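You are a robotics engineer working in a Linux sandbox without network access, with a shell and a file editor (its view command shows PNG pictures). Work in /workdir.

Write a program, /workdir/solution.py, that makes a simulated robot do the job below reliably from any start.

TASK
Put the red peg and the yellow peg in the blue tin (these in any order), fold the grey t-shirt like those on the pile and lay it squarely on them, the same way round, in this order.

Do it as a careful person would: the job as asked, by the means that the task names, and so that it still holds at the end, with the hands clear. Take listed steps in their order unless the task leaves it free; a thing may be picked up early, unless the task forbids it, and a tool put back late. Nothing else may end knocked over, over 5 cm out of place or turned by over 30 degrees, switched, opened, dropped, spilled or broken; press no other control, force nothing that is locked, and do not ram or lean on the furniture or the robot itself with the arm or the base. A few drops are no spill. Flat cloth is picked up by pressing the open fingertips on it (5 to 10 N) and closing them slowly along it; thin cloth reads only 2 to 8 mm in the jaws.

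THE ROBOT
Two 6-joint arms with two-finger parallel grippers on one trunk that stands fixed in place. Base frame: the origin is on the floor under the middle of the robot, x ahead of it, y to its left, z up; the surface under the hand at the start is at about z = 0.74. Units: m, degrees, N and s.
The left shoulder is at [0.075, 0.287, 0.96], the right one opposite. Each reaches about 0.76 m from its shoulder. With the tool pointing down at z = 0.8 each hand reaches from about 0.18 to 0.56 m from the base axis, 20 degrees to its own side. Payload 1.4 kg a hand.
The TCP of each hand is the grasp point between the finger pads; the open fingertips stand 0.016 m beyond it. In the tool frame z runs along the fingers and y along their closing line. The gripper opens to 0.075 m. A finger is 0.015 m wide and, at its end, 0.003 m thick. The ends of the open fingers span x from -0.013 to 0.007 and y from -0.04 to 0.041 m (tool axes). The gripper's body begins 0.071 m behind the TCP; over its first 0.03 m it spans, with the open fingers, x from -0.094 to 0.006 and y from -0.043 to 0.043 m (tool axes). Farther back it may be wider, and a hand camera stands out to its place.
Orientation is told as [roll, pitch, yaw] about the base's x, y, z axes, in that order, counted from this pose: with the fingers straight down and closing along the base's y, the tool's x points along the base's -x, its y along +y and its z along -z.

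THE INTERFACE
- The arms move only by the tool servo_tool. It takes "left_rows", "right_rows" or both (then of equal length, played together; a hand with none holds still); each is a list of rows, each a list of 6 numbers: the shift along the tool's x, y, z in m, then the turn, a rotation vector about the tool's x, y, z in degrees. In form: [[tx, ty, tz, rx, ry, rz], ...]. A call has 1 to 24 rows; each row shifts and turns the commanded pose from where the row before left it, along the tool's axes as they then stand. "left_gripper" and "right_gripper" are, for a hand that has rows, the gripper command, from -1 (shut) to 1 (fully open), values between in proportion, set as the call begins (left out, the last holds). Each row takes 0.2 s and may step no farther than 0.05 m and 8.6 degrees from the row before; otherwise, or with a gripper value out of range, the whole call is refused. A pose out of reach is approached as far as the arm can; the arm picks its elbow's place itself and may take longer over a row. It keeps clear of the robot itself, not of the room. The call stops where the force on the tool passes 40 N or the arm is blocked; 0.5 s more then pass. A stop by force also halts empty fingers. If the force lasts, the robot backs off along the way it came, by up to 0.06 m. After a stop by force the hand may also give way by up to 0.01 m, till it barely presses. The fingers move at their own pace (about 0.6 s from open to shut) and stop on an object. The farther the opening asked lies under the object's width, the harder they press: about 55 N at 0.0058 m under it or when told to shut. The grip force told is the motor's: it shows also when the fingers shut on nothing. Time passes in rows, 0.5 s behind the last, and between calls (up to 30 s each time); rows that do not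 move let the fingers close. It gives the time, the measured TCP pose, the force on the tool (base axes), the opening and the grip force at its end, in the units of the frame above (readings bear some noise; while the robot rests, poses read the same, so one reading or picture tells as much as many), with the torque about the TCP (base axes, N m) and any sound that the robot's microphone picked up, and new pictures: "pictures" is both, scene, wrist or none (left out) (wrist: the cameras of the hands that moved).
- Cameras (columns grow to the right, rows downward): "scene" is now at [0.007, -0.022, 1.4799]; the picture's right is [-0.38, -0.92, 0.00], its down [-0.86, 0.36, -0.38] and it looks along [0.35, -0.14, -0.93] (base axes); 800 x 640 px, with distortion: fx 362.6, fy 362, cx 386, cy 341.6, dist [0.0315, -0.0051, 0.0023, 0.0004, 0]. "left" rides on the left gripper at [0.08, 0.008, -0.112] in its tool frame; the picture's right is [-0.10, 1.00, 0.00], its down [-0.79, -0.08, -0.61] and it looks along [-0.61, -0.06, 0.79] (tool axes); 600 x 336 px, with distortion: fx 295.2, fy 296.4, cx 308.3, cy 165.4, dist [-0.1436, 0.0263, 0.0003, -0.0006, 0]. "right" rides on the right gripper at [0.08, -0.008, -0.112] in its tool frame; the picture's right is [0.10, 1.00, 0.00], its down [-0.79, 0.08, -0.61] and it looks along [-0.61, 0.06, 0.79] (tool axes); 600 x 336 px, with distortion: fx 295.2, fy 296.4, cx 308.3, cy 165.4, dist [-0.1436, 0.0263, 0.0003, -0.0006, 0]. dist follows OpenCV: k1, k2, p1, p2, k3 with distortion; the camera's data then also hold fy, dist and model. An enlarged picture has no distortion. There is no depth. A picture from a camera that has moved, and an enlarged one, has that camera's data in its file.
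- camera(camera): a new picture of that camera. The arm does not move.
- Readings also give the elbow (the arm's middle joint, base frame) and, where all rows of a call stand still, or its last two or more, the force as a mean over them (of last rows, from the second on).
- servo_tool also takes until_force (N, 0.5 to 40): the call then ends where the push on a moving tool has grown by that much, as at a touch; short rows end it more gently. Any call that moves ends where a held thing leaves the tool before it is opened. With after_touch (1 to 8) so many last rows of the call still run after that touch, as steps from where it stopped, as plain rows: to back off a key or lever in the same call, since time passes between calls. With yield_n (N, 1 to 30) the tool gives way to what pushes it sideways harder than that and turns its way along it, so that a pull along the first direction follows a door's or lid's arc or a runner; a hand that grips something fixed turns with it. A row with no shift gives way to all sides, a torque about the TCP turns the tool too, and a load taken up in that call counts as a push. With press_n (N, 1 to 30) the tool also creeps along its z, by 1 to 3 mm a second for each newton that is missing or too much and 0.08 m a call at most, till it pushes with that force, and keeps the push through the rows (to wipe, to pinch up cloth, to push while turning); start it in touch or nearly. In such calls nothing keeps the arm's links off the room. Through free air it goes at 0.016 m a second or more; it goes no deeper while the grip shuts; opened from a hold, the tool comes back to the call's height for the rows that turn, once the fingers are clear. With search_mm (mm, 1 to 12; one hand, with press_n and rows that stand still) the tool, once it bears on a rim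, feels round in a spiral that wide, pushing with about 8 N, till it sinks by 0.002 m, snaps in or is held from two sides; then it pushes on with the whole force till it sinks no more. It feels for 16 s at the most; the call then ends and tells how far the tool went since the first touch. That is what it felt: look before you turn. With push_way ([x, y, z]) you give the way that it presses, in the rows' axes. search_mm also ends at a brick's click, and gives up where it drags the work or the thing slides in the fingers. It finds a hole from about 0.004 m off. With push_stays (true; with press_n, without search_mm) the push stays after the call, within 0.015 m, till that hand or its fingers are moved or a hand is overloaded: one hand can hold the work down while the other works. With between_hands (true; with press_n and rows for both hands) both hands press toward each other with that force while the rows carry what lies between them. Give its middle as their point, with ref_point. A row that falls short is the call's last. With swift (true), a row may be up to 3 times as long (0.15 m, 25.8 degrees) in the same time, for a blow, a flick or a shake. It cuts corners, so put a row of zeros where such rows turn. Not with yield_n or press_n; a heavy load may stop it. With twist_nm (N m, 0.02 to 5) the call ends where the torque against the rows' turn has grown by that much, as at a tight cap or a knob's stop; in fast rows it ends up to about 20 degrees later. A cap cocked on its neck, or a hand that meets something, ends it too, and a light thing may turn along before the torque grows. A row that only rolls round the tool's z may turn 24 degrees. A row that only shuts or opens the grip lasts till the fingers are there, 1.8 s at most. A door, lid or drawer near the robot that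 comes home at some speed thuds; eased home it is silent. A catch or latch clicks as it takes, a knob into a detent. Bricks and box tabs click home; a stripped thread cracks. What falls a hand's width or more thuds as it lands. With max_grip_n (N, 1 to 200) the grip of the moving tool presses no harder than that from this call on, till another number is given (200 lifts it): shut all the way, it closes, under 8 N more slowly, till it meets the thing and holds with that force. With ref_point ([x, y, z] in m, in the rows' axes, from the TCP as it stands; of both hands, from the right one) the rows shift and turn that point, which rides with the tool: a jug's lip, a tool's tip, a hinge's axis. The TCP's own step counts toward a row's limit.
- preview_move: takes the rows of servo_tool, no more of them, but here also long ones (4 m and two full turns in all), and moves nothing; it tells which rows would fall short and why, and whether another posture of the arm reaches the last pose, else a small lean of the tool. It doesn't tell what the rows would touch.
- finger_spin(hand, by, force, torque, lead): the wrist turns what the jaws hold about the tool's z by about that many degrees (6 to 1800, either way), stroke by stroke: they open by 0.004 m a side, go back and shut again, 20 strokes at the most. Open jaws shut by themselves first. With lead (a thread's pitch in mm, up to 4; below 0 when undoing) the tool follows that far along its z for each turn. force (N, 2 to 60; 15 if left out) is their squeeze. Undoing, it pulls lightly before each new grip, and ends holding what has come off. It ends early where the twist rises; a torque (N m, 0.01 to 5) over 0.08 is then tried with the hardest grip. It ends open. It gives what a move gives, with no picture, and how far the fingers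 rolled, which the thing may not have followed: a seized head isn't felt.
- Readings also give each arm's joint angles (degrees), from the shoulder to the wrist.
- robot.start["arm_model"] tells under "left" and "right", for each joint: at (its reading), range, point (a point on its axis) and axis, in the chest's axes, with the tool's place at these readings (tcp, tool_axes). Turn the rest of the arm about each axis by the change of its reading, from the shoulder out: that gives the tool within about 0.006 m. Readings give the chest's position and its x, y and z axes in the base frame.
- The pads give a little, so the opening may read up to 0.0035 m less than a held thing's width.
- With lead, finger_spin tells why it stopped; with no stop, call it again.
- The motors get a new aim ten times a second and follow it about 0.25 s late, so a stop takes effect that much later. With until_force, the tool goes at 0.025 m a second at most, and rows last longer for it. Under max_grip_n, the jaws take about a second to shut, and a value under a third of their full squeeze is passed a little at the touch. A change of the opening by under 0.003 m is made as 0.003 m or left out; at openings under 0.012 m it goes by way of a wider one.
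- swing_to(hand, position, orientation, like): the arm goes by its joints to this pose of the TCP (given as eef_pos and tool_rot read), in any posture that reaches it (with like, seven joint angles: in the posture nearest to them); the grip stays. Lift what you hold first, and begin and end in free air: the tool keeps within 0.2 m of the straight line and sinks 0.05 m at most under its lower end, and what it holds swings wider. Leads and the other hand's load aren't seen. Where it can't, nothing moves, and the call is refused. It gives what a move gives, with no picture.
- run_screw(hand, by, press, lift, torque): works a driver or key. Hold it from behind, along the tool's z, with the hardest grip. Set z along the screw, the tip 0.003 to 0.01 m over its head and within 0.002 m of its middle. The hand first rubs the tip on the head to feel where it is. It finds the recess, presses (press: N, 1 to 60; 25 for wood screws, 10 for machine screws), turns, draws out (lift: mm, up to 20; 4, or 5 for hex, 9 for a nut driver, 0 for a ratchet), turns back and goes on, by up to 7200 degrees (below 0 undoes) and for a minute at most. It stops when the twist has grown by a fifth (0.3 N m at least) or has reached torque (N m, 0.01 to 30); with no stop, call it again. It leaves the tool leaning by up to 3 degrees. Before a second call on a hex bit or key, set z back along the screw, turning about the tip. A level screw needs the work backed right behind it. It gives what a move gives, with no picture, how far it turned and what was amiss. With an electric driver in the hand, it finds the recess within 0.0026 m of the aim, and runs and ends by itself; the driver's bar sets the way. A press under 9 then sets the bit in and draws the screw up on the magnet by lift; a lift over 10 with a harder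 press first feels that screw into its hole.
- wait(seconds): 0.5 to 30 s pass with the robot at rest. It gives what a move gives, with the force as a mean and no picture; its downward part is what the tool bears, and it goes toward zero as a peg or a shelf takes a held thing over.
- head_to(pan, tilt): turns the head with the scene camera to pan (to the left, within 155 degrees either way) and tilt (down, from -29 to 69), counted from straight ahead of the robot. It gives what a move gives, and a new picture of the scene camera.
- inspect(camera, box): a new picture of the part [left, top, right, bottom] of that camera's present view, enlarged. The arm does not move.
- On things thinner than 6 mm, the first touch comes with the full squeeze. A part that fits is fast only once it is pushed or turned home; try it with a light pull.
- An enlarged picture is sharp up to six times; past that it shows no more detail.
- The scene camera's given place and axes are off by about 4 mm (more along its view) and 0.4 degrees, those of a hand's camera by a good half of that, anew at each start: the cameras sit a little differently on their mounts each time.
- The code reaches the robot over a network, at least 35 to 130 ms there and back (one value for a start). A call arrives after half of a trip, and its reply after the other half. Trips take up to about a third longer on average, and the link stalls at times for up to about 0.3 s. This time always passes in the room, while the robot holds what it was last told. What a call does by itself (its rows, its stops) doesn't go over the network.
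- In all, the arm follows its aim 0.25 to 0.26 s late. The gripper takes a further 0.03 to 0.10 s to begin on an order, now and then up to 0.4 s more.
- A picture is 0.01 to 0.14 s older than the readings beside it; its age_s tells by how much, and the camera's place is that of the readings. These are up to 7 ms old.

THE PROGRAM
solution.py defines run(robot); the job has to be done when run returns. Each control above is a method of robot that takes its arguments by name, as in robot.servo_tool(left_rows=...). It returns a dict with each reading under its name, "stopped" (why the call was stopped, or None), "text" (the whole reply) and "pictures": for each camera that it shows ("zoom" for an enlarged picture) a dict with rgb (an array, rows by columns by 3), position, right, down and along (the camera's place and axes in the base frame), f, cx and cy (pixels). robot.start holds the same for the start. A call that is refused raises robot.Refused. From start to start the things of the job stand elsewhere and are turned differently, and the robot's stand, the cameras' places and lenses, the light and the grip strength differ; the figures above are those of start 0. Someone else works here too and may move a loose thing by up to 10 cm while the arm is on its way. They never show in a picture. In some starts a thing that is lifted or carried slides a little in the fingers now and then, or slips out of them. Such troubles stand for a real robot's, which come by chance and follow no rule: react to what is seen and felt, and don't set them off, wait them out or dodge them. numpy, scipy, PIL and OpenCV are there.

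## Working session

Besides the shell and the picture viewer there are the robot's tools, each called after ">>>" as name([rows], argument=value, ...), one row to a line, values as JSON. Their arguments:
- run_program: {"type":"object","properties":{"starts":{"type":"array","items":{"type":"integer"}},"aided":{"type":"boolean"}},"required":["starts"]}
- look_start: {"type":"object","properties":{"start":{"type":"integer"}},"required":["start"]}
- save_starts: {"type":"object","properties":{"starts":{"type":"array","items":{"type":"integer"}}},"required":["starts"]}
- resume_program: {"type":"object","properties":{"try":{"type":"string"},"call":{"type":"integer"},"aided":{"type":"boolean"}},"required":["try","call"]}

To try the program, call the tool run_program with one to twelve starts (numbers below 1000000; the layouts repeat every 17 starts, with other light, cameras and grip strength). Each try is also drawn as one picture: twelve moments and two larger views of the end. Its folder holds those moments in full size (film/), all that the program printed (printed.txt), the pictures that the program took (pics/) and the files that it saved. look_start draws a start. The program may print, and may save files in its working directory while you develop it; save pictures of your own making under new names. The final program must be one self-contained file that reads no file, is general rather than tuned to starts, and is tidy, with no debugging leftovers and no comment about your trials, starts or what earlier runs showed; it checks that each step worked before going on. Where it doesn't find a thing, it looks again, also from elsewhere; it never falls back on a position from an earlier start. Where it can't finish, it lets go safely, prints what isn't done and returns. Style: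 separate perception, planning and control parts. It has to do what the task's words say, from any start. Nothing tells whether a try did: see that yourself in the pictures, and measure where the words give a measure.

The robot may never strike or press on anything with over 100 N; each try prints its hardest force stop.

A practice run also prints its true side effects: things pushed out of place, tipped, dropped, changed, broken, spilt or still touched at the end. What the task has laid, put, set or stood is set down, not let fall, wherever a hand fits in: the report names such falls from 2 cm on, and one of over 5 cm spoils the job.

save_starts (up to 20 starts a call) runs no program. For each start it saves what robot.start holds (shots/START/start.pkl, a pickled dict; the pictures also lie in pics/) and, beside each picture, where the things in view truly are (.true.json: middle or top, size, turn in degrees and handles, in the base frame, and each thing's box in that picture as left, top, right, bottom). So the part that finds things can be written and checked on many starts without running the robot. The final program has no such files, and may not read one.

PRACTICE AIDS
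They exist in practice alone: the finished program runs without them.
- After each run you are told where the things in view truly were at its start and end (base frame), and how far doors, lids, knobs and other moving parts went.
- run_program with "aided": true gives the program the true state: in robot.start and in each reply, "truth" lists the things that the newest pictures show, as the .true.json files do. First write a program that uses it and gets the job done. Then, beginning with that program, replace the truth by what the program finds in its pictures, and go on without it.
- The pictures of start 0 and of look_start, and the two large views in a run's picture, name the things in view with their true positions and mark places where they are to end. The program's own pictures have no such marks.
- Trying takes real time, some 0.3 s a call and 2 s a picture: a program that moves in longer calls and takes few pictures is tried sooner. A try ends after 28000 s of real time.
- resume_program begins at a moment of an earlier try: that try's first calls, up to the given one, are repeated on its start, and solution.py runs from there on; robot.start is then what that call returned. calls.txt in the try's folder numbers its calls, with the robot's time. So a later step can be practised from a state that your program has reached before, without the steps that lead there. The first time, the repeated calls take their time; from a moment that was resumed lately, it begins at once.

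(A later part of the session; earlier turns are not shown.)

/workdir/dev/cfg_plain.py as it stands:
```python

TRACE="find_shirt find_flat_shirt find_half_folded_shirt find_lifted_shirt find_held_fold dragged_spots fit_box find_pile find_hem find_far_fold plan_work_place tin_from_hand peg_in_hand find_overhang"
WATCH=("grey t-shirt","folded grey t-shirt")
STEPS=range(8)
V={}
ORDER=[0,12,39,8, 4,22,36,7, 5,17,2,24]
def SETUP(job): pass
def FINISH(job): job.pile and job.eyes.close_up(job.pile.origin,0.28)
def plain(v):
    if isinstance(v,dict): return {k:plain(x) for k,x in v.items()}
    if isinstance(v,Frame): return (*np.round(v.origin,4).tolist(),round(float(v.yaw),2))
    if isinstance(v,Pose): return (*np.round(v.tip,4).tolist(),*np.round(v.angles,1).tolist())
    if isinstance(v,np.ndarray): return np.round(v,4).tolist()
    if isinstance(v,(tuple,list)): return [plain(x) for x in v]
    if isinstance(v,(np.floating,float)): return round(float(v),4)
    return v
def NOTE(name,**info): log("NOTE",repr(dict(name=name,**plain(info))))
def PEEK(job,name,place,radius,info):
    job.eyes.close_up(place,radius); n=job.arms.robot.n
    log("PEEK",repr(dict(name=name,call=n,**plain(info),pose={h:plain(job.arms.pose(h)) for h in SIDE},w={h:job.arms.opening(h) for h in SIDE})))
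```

View /workdir/tmp/a.png

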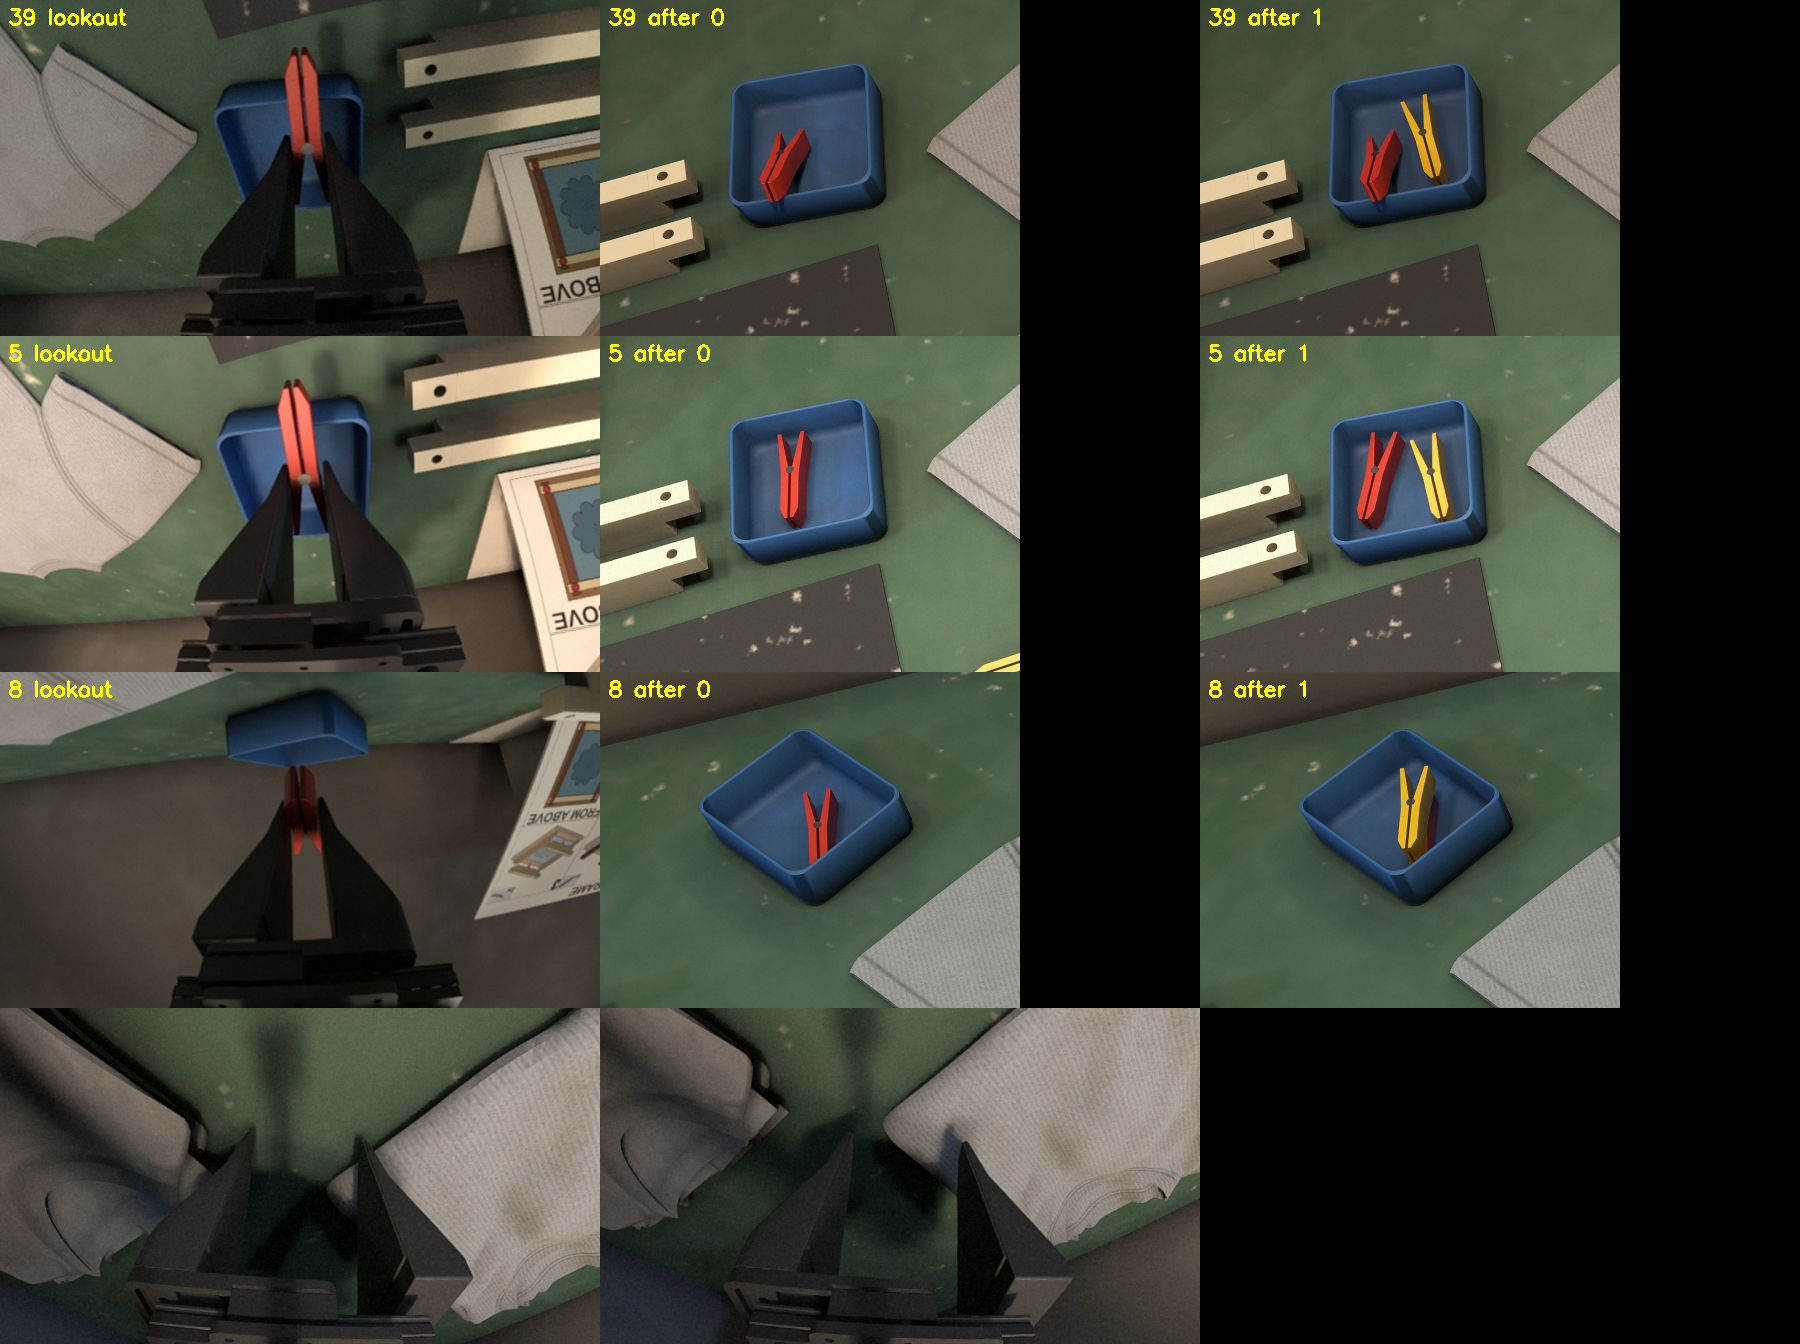

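```bash
cd /workdir && cp dev/cfg_plain.py dev/cfg.py && wc -l src/*.py && cat src/1_base.py && cat src/2_see.py
```

```text
  194 src/1_base.py
  506 src/2_see.py
  539 src/3_plan.py
  205 src/4_act.py
  310 src/5_job.py
 1754 total
"""Put two pegs in a tin, fold a t-shirt like those on a pile and lay it on the pile.

The shirt lies face down with its collar away from the robot. Its sides are folded in and its
shoulders are folded over onto its hem, which leaves it face up. It is then turned round on the
table, slid beside the pile and drawn onto the pile by one corner.

Lengths are in m, angles in degrees and forces in N. A garment's own frame has u towards the
collar and v to the left of that.
"""
import re
from contextlib import suppress
from dataclasses import dataclass

import cv2
import numpy as np
from scipy import ndimage
from scipy.optimize import least_squares
from scipy.spatial.transform import Rotation

# ======================================================================================
# The things and the robot
# ======================================================================================

TABLE = 0.74
LAYER = 0.003                              # one thickness of the shirt
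PEG_SIZE = np.array([0.076, 0.02, 0.016])
TIN_INSIDE = np.array([0.104, 0.094])
TIN_WALL, TIN_FLOOR, TIN_RIM = 0.003, 0.744, 0.775
FOLDED_SIZE = np.array([0.244, 0.215])
HALF_WIDTH = 0.103                         # of the strip that the folded sides leave; it spreads a little
PILE_TOP = 0.781
# The left half of the flat shirt, from the hem's corner round the sleeve to the collar.
HALF_SHIRT = np.array([(0, 0.182), (0.288, 0.182), (0.276, 0.216), (0.376, 0.279),
                       (0.386, 0.273), (0.444, 0.169), (0.481, 0.073), (0.495, 0.057),
                       (0.481, 0.03), (0.477, 0)])
SHIRT_LENGTH = HALF_SHIRT[:, 0].max()
STRIP_SIZE = np.array([HALF_SHIRT[-1, 0], 2 * HALF_WIDTH])

SIDE = {"left": 1, "right": -1}
OTHER = {"left": "right", "right": "left"}
SHOULDER = {hand: np.array([0.06, 0.3 * side, 0.96]) for hand, side in SIDE.items()}
PLATE_FRONT, PLATE_TOP, PLATE_HALF_WIDTH = 0.165, 0.877, 0.49    # the space kept round the arms' plate
FULL_OPENING = 0.075
FINGERTIP = np.array([-0.003, 0, 0.016])   # in the tool frame
TOOL_DOWN = np.diag([-1.0, 1.0, -1.0])


class Setback(Exception):
    """A step did not work."""


class Slip(Setback):
    """Cloth has slipped out of a hand."""


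# ======================================================================================
# Geometry
# ======================================================================================

def wrap(angle, period=360):
    return (angle + period / 2) % period - period / 2


def heading(vector):
    return float(np.degrees(np.arctan2(vector[1], vector[0])))


def direction(angle):
    return np.array([np.cos(np.radians(angle)), np.sin(np.radians(angle))])


def distance(a, b):
    """Distance between two points, seen from above."""
    return float(np.hypot(a[0] - b[0], a[1] - b[1]))


def at_height(points, z):
    points = np.asarray(points, float)[..., :2]
    return np.concatenate([points, np.full(points.shape[:-1] + (1,), z)], axis=-1)


def signed_distance(polygon, points):
    """Distances of points from a polygon's outline, negative inside it."""
    edges = np.roll(polygon, -1, axis=0) - polygon
    spokes = np.reshape(points, (-1, 1, 2)) - polygon
    along = np.clip((spokes * edges).sum(-1) / ((edges ** 2).sum(-1) + 1e-18), 0, 1)
    gaps = np.linalg.norm(spokes - along[..., None] * edges, axis=-1).min(axis=1)
    straddles = (spokes[..., 1] < 0) != (spokes[..., 1] < edges[:, 1])
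    leftward = edges[:, 0] * spokes[..., 1] > edges[:, 1] * spokes[..., 0]
    inside = (straddles & (leftward == (edges[:, 1] > 0))).sum(axis=1) % 2 == 1
    return np.where(inside, -gaps, gaps)


def along_sides(polygon, spacing=0.003):
    """Points all round a polygon."""
    return np.vstack([np.linspace(a, b, 1 + int(distance(a, b) / spacing), endpoint=False)
                      for a, b in zip(polygon, np.roll(polygon, -1, axis=0))])


def robust_fit(misfit, guess, spread, scales):
    """Parameters within about spread of guess that make most of misfit's values small."""
    guess, spread = np.asarray(guess, float), np.asarray(spread, float)
    step = np.zeros(len(guess))
    for scale in scales:
        def residuals(step):
            errors = misfit(guess + step * spread) / scale
            return np.r_[0.6 * np.sign(errors) * np.sqrt(np.log1p(errors ** 2)), step]
        step = least_squares(residuals, step, xtol=1e-4, ftol=1e-4, max_nfev=40).x
    return guess + step * spread


@dataclass(frozen=True)
class Frame:
    """A place and a direction on the table."""
    origin: np.ndarray
    yaw: float

    @property
    def axes(self):
        return np.array([direction(self.yaw), direction(self.yaw + 90)])

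    def to_base(self, points):
        return self.origin + np.asarray(points, float) @ self.axes

    def to_own(self, points):
        return (np.asarray(points, float)[..., :2] - self.origin) @ self.axes.T


@dataclass(frozen=True)
class Box(Frame):
    """A rectangle on the table, with its origin in the middle."""
    size: np.ndarray

    def corner(self, signs):
        return self.to_base(np.multiply(signs, self.size) / 2)

    @property
    def polygon(self):
        return self.corner([(1, 1), (-1, 1), (-1, -1), (1, -1)])


def tool_axes(yaw, tilt=0.0, roll=0.0):
    """The tool's axes. Tilt points the fingers along yaw, roll points them to the left of it."""
    angles = np.stack(np.broadcast_arrays(roll, np.negative(tilt), yaw), axis=-1)
    return Rotation.from_euler("xyz", angles, degrees=True).as_matrix() @ TOOL_DOWN


def tip_offset(axes):
    """From the TCP to the middle of the fingertips, at the height of their lower edge."""
    return axes @ FINGERTIP - 0.01 * np.abs(axes[..., 2, :1]) * [0, 0, 1]


@dataclass(frozen=True)
class Pose:
    """Where a hand's fingertips are and how its tool is turned."""
    tip: np.ndarray
    axes: np.ndarray

    @property
    def tcp(self):
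        return self.tip - tip_offset(self.axes)

    @property
    def angles(self):
        """Yaw, tilt and roll."""
        roll, pitch, yaw = Rotation.from_matrix(self.axes @ TOOL_DOWN).as_euler("xyz", degrees=True)
        return np.array([yaw, -pitch, roll])

    def shifted(self, shift):
        return Pose(self.tip + shift, self.axes)

    def raised(self, height):
        return self.shifted([0, 0, height])

    def turn_to(self, other):
        """The rotation vector, about the tool's axes, that gives the other pose's axes."""
        return Rotation.from_matrix(self.axes.T @ other.axes).as_rotvec(degrees=True)

    def towards(self, other, share):
        turn = Rotation.from_rotvec(self.turn_to(other) * share, degrees=True).as_matrix()
        return Pose(self.tip + (other.tip - self.tip) * share, self.axes @ turn)


def shirt_polygon(folds):
    """The shirt's outline; folds tells, for each side that is folded in, how wide it is at hem and shoulder."""
    def half(fold):
        if fold is None:
            return HALF_SHIRT
        shoulder = np.interp(fold[1], HALF_SHIRT[:3:-1, 1], HALF_SHIRT[:3:-1, 0])
        return np.vstack([(0, fold[0]), (shoulder, fold[1]), HALF_SHIRT[6:]])

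    return np.vstack([half(folds.get("left")), half(folds.get("right"))[-2::-1] * [1, -1]])


# ======================================================================================
# Perception
# ======================================================================================

def disc(radius):
    size = 2 * max(1, int(round(radius))) + 1
    return cv2.getStructuringElement(cv2.MORPH_ELLIPSE, (size, size))


def opened(mask, radius):
    return cv2.morphologyEx(mask.astype(np.uint8), cv2.MORPH_OPEN, disc(radius)) > 0


def closed(mask, radius):
    return cv2.morphologyEx(mask.astype(np.uint8), cv2.MORPH_CLOSE, disc(radius)) > 0


def grown(mask, radius):
    return cv2.dilate(mask.astype(np.uint8), disc(radius)) > 0


def contours(mask, least=30):
    """The outer contours of a mask's patches of at least so many pixels, largest first."""
    found, _ = cv2.findContours(mask.astype(np.uint8), cv2.RETR_EXTERNAL, cv2.CHAIN_APPROX_NONE)
    found = sorted(found, key=cv2.contourArea, reverse=True)
    return [contour[:, 0] for contour in found if cv2.contourArea(contour) >= least]


def enclosing_box(points):
    """The smallest rectangle round points, with its u along the longer side."""
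    centre, size, angle = cv2.minAreaRect(np.float32(points * 1000))
    yaw = angle if size[0] >= size[1] else angle + 90
    return Box(np.array(centre) / 1000, wrap(yaw, 180), np.sort(size)[::-1] / 1000)


class Picture:
    """A camera's picture, with its geometry and with the colours that tell the things apart.

    Colours are ratios between channels and are counted from the green table's, so they hold
    in shadow and under a colour cast.
    """

    def __init__(self, data):
        self.position = np.array(data["position"], float)
        self.axes = np.array([data["right"], data["down"], data["along"]], float)
        self.focal = np.array([data["f"], data.get("fy", data["f"])], float)
        self.centre = np.array([data["cx"], data["cy"]], float)
        self.lens = np.array(data.get("dist", np.zeros(5)), float)
        smooth = cv2.GaussianBlur(np.float32(data["rgb"]), (0, 0), 1.0)
        red, green, blue = np.moveaxis(np.log(smooth + 6), -1, 0)
        self.shape, self.brightness = red.shape, red
        greenness = green - (red + blue) / 2
        sample = (greenness > 0.15) & (greenness < 0.35) & (red < green)
        if not sample.any():
            sample = np.ones(self.shape, bool)
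        greenness, reddish, yellowish = (channel - np.median(channel[sample])
                                         for channel in (greenness, red - green, green - blue))
        self.table = opened((greenness > -0.11) & (reddish < 0.25), 1)
        self.masks = {"red": (reddish > 0.55) & (reddish - 1.3 * yellowish > 0.55),
                      "yellow": (yellowish > 0.3) & (reddish > 0.12) & (greenness > 0.02),
                      "orange": (reddish > 0.33) & (yellowish > 0.03),
                      "blue": (reddish + yellowish < -0.33) & (reddish < 0.03)}

    def project(self, points):
        local = (np.asarray(points, float) - self.position) @ self.axes.T
        x, y = np.moveaxis(local[..., :2] / np.maximum(local[..., 2:], 1e-3), -1, 0)
        k1, k2, p1, p2, k3 = self.lens
        r2 = np.minimum(x * x + y * y, 3)
        gain = 1 + r2 * (k1 + r2 * (k2 + r2 * k3))
        bent = [x * gain + 2 * p1 * x * y + p2 * (r2 + 2 * x * x),
                y * gain + 2 * p2 * x * y + p1 * (r2 + 2 * y * y)]
        return np.stack(bent, axis=-1) * self.focal + self.centre

    def rays(self, pixels):
        flat = (np.reshape(pixels, (-1, 1, 2)) - self.centre) / self.focal
        return at_height(cv2.undistortPoints(flat, np.eye(3), self.lens)[:, 0], 1) @ self.axes

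    def on_level(self, pixels, z):
        """Where the pixels' rays meet the level z."""
        rays = self.rays(pixels)
        reach = (z - self.position[2]) / np.minimum(rays[:, 2:], -0.02)
        return self.position[:2] + rays[:, :2] * reach

    def pixels_per_metre(self, point):
        return self.focal[0] / max((point - self.position) @ self.axes[2], 0.05)

    def sample(self, image, points):
        """An image's values at the pixels of points; zero outside the picture."""
        rows_columns = self.project(points)[:, ::-1].T
        return ndimage.map_coordinates(np.float32(image), rows_columns, order=1)

    def filled(self, pixels):
        mask = np.zeros(self.shape, np.uint8)
        cv2.fillPoly(mask, [np.int32(pixels)], 1)
        return mask > 0

    def table_top(self):
        """The part of the picture that the table spans, with what lies on it."""
        patches = contours(opened(self.table, 3), least=0.01 * self.table.size)
        if not patches:
            return np.zeros(self.shape, bool)
        return self.filled(cv2.convexHull(np.vstack(patches)))

    def without_border(self, mask, width=4):
        inner = np.zeros(self.shape, bool)
        inner[width:-width, width:-width] = True
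        return mask & inner


# ---------------------------------------------------------------------------- pegs and tin

def find_peg(picture, colour, ground=TABLE):
    """The peg of that colour, taken to lie at that height."""
    mask = opened(closed(picture.masks[colour] & picture.table_top(), 2), 1)
    boxes = [enclosing_box(picture.on_level(contour, ground + PEG_SIZE[2] / 2)) for contour in contours(mask)]
    pegs = [box for box in boxes if 0.055 < box.size[0] < 0.125 and 0.008 < box.size[1] < 0.05]
    return min(pegs, key=lambda box: abs(box.size[0] - PEG_SIZE[0]), default=None)


def tin_shell(tin):
    """Points round the tin's foot and rim."""
    half = TIN_INSIDE / 2 + TIN_WALL
    corner = half - [(0, 0.008), (0.0024, 0.0024), (0.008, 0)]
    ring = tin.to_base(np.vstack([corner * signs for signs in ((1, 1), (1, -1), (-1, 1), (-1, -1))]))
    return np.vstack([at_height(ring, TABLE), at_height(ring, TIN_RIM)])


def silhouette(picture, points):
    pixels = picture.project(points)
    return pixels[cv2.convexHull(np.float32(pixels), returnPoints=False)[:, 0]]


def convex_part(pixels):
    """Those of a patch's border pixels that lie on its convex hull."""
    hull = np.float64(cv2.convexHull(pixels)[:, 0])
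    return pixels[signed_distance(hull, pixels) > -2]


def find_tin(picture):
    """The inside of the blue tin, from a picture of the scene camera."""
    best, best_share = None, 0.55
    for contour in contours(closed(opened(picture.masks["blue"], 1), 2), least=150):
        rough = enclosing_box(picture.on_level(contour, (TABLE + TIN_RIM) / 2))
        if not 0.08 < rough.size[1] <= rough.size[0] < 0.19:
            continue
        unit = picture.pixels_per_metre(at_height(rough.origin, TABLE))
        patch = picture.filled(contour)
        if picture.table[grown(patch, 0.015 * unit) & ~grown(patch, 0.005 * unit)].mean() < 0.4:
            continue
        edge = convex_part(contour)
        edge = edge[::max(1, len(edge) // 100)]

        def misfit(place):
            shell = silhouette(picture, tin_shell(Frame(place[:2], place[2])))
            return signed_distance(shell, edge) / unit + 0.002      # its colour fades before its edge

        for yaw in (-65, -20, 25, 70):
            place = robust_fit(misfit, [*rough.origin, yaw], [0.02, 0.02, 30], (0.006, 0.002))
            share = np.mean(np.exp(-(misfit(place) / 0.004) ** 2))
            if share > best_share:
                best, best_share = Box(place[:2], wrap(place[2], 180), TIN_INSIDE), share
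    return best


def peg_is_in_tin(picture, colour, tin):
    """Whether the peg shows within the tin's rim, and nowhere across it."""
    rim = picture.project(at_height(tin.polygon, TIN_RIM))
    unit = picture.pixels_per_metre(at_height(tin.origin, TIN_RIM))
    pixels = np.argwhere(opened(picture.masks[colour], 1))[:, ::-1]
< truncated lines 371-399 >
...[reach > reach.max() - 0.002].mean(axis=0)


def cloth_mask(picture, unit):
    """What is light and without colour on the table."""
    weight = np.float32(picture.table)
    blur = (int(0.3 * unit) | 1,) * 2
    table_brightness = cv2.blur(picture.brightness * weight, blur) / (cv2.blur(weight, blur) + 1e-6)
    dark = opened(~picture.table & (picture.brightness < table_brightness), 0.012 * unit)
    coloured = grown(opened(np.any(list(picture.masks.values()), axis=0), 0.002 * unit), 2)
    plate = Box(np.array([PLATE_FRONT - 0.08, 0]), 0, np.array([0.16, 2 * PLATE_HALF_WIDTH]))
    own = picture.filled(picture.project(at_height(along_sides(plate.polygon, 0.05), PLATE_TOP)))
    return picture.table_top() & ~picture.table & ~grown(dark, 2) & ~coloured & ~own


def cloth_outlines(picture, z, without=None, pieces=False):
    """The garments on the table, largest first; with pieces, also such parts of them as are in view."""
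    unit = picture.pixels_per_metre(np.array([0.45, -0.2, TABLE]))
    cloth = cloth_mask(picture, unit)
    if without is not None:
        cloth &= ~grown(picture.filled(picture.project(at_height(without.contour, without.z))), 0.002 * unit)
    inner = picture.without_border(np.ones(picture.shape, bool))
    bordering = inner & grown(picture.table, 2) & ~grown(~picture.table_top(), 0.004 * unit)
    outlines = []
    for contour in contours(opened(cloth, 0.004 * unit), least=(0.001 if pieces else 0.012) * unit ** 2):
        columns, rows = contour[::max(1, int(0.003 * unit))].T
        on_table = bordering[rows, columns]
        if on_table.mean() > (0.05 if pieces else 0.4) and (pieces or inner[rows, columns].all()):
            points = picture.on_level(np.c_[columns, rows], z)
            outlines.append(Outline(points, points[on_table], z))
    return sorted(outlines, key=lambda outline: -outline.area)


def cloth_edges(picture, z):
    """The points where cloth borders on bare table, also where the arms cut it up in the picture."""
    return np.vstack([np.zeros((0, 2))] + [outline.edge for outline in cloth_outlines(picture, z, pieces=True)])


def find_shirt(picture, z=TABLE + LAYER, pile=None):
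    """The outline of the shirt, however far it is folded; pile is the pile's outline, once known."""
    return next(iter(cloth_outlines(picture, z, pile)), None)


def folds_made(outline):
    """How many of its three folds the shirt has had."""
    if enclosing_box(outline.contour).size[0] < 0.7 * SHIRT_LENGTH:
        return 3
    return int(np.argmin(np.abs(outline.area - np.array([0.195, 0.145, 0.099]))))


def share_on(polygon, points):
    """The share of points that lie on the polygon's outline."""
    return np.mean(np.abs(signed_distance(polygon, points)) < 0.007)


EDGE_SCALES = (0.03, 0.01, 0.003)


def find_flat_shirt(picture):
    """The frame at the middle of the flat shirt's hem, and the shirt's outline."""
    polygon, outline = shirt_polygon({}), find_shirt(picture)
    if outline is None:
        return None
    place = robust_fit(lambda p: signed_distance(polygon, Frame(p[:2], p[2]).to_own(outline.edge)),
                       [*(outline.middle - [SHIRT_LENGTH / 2, 0]), 0], [0.1, 0.1, 30], EDGE_SCALES)
    shirt = Frame(place[:2], place[2])
    if share_on(polygon, shirt.to_own(outline.edge)) < 0.4:
        return None
    whole = shirt.to_base(along_sides(polygon))     # the arms' plate may hide the hem
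    hidden = whole[np.linalg.norm(whole[:, None] - outline.edge, axis=-1).min(axis=1) > 0.012]
    return shirt, Outline(outline.contour, np.vstack([outline.edge, hidden]), outline.z)


def find_half_folded_shirt(picture, expected):
    """The shirt's frame, its outline, and the v of its left fold at hem and shoulder."""
    outline = find_shirt(picture)
    if outline is None:
        return None
    place = robust_fit(
        lambda p: signed_distance(shirt_polygon({"left": p[3:]}), Frame(p[:2], p[2]).to_own(outline.edge)),
        [*expected.origin, expected.yaw, HALF_WIDTH, HALF_WIDTH], [0.05, 0.05, 15, 0.02, 0.02], EDGE_SCALES)
    shirt, left_fold = Frame(place[:2], place[2]), place[3:]
    if share_on(shirt_polygon({"left": left_fold}), shirt.to_own(outline.edge)) < 0.4:
        return None
    return shirt, outline, left_fold


def find_lifted_shirt(picture, expected, side, folds):
    """The shirt's frame while the hands hold up that side of it."""
    polygon, points = shirt_polygon(folds), cloth_edges(picture, TABLE + LAYER)
    own = expected.to_own(points)
    points = points[(SIDE[side] * own[:, 1] < 0.09) & (np.abs(signed_distance(polygon, own)) < 0.06)]
    if len(points) < 60:
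        return None
    place = robust_fit(lambda p: signed_distance(polygon, Frame(p[:2], p[2]).to_own(points)),
                       [*expected.origin, expected.yaw], [0.03, 0.03, 6], EDGE_SCALES)
    shirt = Frame(place[:2], place[2])
    return shirt if share_on(polygon, shirt.to_own(points)) > 0.5 else None


def find_held_fold(picture, expected, side, folds):
    """How wide that side is at hem and shoulder, while the hands still hold it."""
    points = cloth_edges(picture, TABLE + 2 * LAYER)
    points = points[np.abs(signed_distance(shirt_polygon(folds), expected.to_own(points))) < 0.04]
    if len(points) < 60:
        return None

    def misfit(p):
        return signed_distance(shirt_polygon({**folds, side: p[3:]}), Frame(p[:2], p[2]).to_own(points))

    place = robust_fit(misfit, [*expected.origin, expected.yaw, *folds[side]], [0.005, 0.005, 1, 0.02, 0.02], EDGE_SCALES[1:])
    return place[3:] if np.mean(np.abs(misfit(place)) < 0.007) > 0.5 else None


def fit_box(outline, yaw, size):
    """The rectangle along an outline; of its ways round, the one most like that yaw and size."""
    rough = enclosing_box(outline.contour)
    ways = ((wrap(rough.yaw - yaw, 180), rough.size), (wrap(rough.yaw + 90 - yaw, 180), rough.size[::-1]))
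    turn, _ = min(ways, key=lambda way: (way[0] / 30) ** 2 + (distance(way[1], size) / 0.025) ** 2)
    place = robust_fit(lambda p: signed_distance(Box(p[:2], p[2], p[3:]).polygon, outline.edge),
                       [*outline.middle, yaw + turn, *size], [0.05, 0.05, 20, 0.03, 0.03], (0.03, 0.012, 0.005))
    return Box(place[:2], place[2], place[3:])


def find_pile(picture, shirt_at):
    """The rectangle and the outline of the pile, which is apart from the shirt being folded."""
    piles = []
    for outline in cloth_outlines(picture, PILE_TOP - 0.008):
        if signed_distance(outline.contour, shirt_at)[0] < 0:
            continue
        box = fit_box(outline, 0, FOLDED_SIZE)
        if np.abs(box.size - FOLDED_SIZE).max() < 0.045 and share_on(box.polygon, outline.edge) > 0.4:
            middle = box.to_base([(FOLDED_SIZE[0] - box.size[0]) / 3, 0])   # its collar end slopes away
            piles.append((Box(middle, box.yaw, FOLDED_SIZE), outline))
    return min(piles, key=lambda pile: distance(pile[0].origin, shirt_at), default=None)


def find_trailing_corner(picture, expected, pull):
    """The corner of a bundle that is being drawn along pull; the hand may hide the rest."""
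    points = cloth_edges(picture, TABLE + 2 * LAYER)
    points = points[np.linalg.norm(points - expected, axis=1) < 0.12]
    if len(points) < 20:
        return None
    corner = Outline(points, points, TABLE).extreme(-pull)
    return corner if distance(corner, expected) < 0.08 else None


def find_overhang(picture, pile):
    """How far the garments on and beside the pile reach beyond its edges."""
    outlines = [outline for outline in cloth_outlines(picture, PILE_TOP) if distance(outline.middle, pile.origin) < 0.45]
    if not any(distance(outline.middle, pile.origin) < 0.2 for outline in outlines):
        return None
    stack = np.vstack([at_height(pile.polygon, z) for z in (TABLE + 0.01, PILE_TOP + 0.015)])
    allowed = picture.on_level(silhouette(picture, stack), PILE_TOP)
    return float(np.percentile(signed_distance(allowed, np.vstack([outline.edge for outline in outlines])), 98))


def find_hem(picture, expected):
    """The frame at the middle of a strip's near end; the hands may hide the rest of the strip."""
    points = cloth_edges(picture, TABLE + 2 * LAYER)
    points = points[(np.abs(expected.to_own(points) - [0.03, 0]) < [0.13, 0.16]).all(axis=1)]
    if len(points) < 40:
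        return None

    def misfit(place):
        end = np.array([(0, 0.5), (0, -0.5), (1, -0.5), (1, 0.5)]) * [1, place[3]]
        return signed_distance(end, Frame(place[:2], place[2]).to_own(points))

    nearest = expected.to_base([np.percentile(expected.to_own(points)[:, 0], 15), 0])
    place = robust_fit(misfit, [*nearest, expected.yaw, 0.2], [0.03, 0.03, 6, 0.03], (0.02, 0.006))
    return Frame(place[:2], place[2]) if np.mean(np.abs(misfit(place)) < 0.01) > 0.5 else None


def find_far_fold(picture, hem):
    """How far from the hem the fold lies on the left and on the right; the hands may hide the rest."""
    points = hem.to_own(cloth_edges(picture, TABLE + 3 * LAYER))
    u, v = points[(np.abs(points - [FOLDED_SIZE[0], 0]) < [0.05, 0.085]).all(axis=1)].T
    if len(u) < 25:
        return None
    return robust_fit(lambda ends: np.interp(-v, [-0.09, 0.09], ends) - u, [np.median(u)] * 2, [0.03] * 2, EDGE_SCALES)


# ---------------------------------------------------------------------------- from a hand

# Where a hand's own fingers show in its camera, as shares of the picture's width and height.
FINGERS_IN_VIEW = np.array([(0.41, 0.33), (0.625, 0.33), (0.83, 0.74), (0.83, 1), (0.2, 1), (0.2, 0.74)])
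SHUT_FINGERS_IN_VIEW = np.array([(0.47, 0.35), (0.565, 0.35), (0.71, 0.76), (0.72, 1), (0.31, 1), (0.32, 0.76)])


def seen_from(error, tip, points):
    """Points as the readings place them for a hand that is off by error (shift, then turn)."""
    turn = Rotation.from_rotvec(error[3:], degrees=True).as_matrix()
    return (points - tip - error[:3]) @ turn + tip


def hand_error(picture, tip, outline, radius):
    """How a hand is truly shifted and turned from its reading, by where its camera shows an outline."""
    near = np.linalg.norm(outline.edge - tip[:2], axis=1) < radius
    points = at_height(outline.edge[near], outline.z)
    table = np.uint8(closed(picture.table, 2))
    gaps = cv2.distanceTransform(table, cv2.DIST_L2, 5) - cv2.distanceTransform(1 - table, cv2.DIST_L2, 5)
    gaps = cv2.GaussianBlur(np.float64(gaps), (0, 0), 1.5)
    in_view = picture.without_border(~picture.filled(FINGERS_IN_VIEW * picture.shape[::-1]), 12)
    points = points[picture.sample(in_view, points) > 0.5]
    if len(points) < 8:
        return None

    def misfit(error):
        pixels = picture.project(seen_from(error, tip, points))
        return ndimage.map_coordinates(gaps, pixels[:, ::-1].T, order=1, mode="nearest")

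    error = robust_fit(misfit, np.zeros(6), [0.008] * 3 + [3.5] * 3, (50, 20, 10, 5, 2.5))
    trusted = np.mean(np.abs(misfit(error)) < 4) > 0.5 and np.abs(error[:3]).max() < 0.045
    return error if trusted else None


def tin_from_hand(picture, tip, expected):
    """The tin, placed as the readings of the hand whose camera shows it would place it."""
    blue = closed(opened(picture.masks["blue"], 1), 2)
    hidden = (grown(picture.masks["red"] | picture.masks["yellow"], 3)
              | picture.filled(SHUT_FINGERS_IN_VIEW * picture.shape[::-1]))
    parts = contours(blue & picture.table_top(), least=150)
    if not parts:
        return None
    edge = convex_part(np.vstack(parts))
    rough = picture.on_level((edge.min(axis=0) + edge.max(axis=0)) / 2, (TABLE + TIN_RIM) / 2)[0]
    edge = edge[picture.without_border(~hidden)[edge[:, 1], edge[:, 0]]]
    if len(edge) < 40:
        return None
    edge = edge[::max(1, len(edge) // 150)]

    def misfit(place):
        shell = seen_from(np.r_[0, 0, place[3:], 0], tip, tin_shell(Frame(place[:2], place[2])))
        return signed_distance(silhouette(picture, shell), edge)

    best, best_share = None, 0.5
    for guess in (expected.origin, rough):
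        place = robust_fit(misfit, [*guess, expected.yaw, 0, 0, 0],
                           [0.03, 0.03, 10, 0.006, 3, 3], (20, 6, 2))
        share = np.mean(np.abs(misfit(place)) < 2.5)
        if share > best_share:
            best, best_share = Box(place[:2], place[2], TIN_INSIDE), share + 0.1
    return best


def peg_in_hand(picture, colour, middle, along):
    """How far the held peg's middle lies from that point, along the peg; None if not seen."""
    parts = contours(closed(opened(picture.masks[colour], 1), 3), least=100)
    if not parts:
        return None
    across = np.cross(along, picture.position - middle)
    normal = np.cross(across, along)
    rays = picture.rays(np.vstack(parts))
    points = picture.position + rays * ((middle - picture.position) @ normal / (rays @ normal))[:, None]
    points = points[np.abs((points - middle) @ across) < 0.02 * np.linalg.norm(across)]
    if not len(points):
        return None
    ends = np.percentile((points - middle) @ along, [1, 99])
    return float(ends.mean()) if abs(ends[1] - ends[0] - PEG_SIZE[0]) < 0.035 else None


class Eyes:
    """Takes the scene camera's pictures, and looks again when a thing is not found."""

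    HEAD_POSES = ((-20, 62), (0, 55), (-40, 55))

    def __init__(self, robot):
        self.robot = robot
        self.head = None
        self.overview = None

    def whole(self, head=HEAD_POSES[0]):
        if head == self.head:
            reply = self.robot.camera(camera="scene")
        else:
            reply = self.robot.head_to(pan=head[0], tilt=head[1])
        self.head, self.overview = head, Picture(reply["pictures"]["scene"])
        return self.overview

    def close_up(self, place, radius):
        if self.head != self.HEAD_POSES[0]:
            self.whole()
        ring = at_height([place[:2] + radius * direction(a) for a in range(0, 360, 30)], TABLE)
        pixels = self.overview.project(ring)
        limit = np.array(self.overview.shape[::-1])
        low = np.clip(pixels.min(axis=0), 0, limit - 60)
        high = np.clip(pixels.max(axis=0), low + 60, limit)
        reply = self.robot.inspect(camera="scene", box=[int(x) for x in (*low, *high)])
        return Picture(reply["pictures"]["zoom"])

    def glance(self, finder, place, radius):
        """What finder makes of a single picture, taken while the hands hold something."""
        return finder(self.close_up(place, radius))

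    def pictures(self, place, radius):
        if place is not None:
            yield self.close_up(place, radius)
        for head in self.HEAD_POSES:
            yield self.whole(head)

    def find(self, name, finder, place=None, radius=0.35):
        """What finder makes of the first picture that shows the thing."""
        for picture in self.pictures(place, radius):
            found = finder(picture)
            if found is not None:
                return found
        raise Setback(f"the {name} was not found")
```

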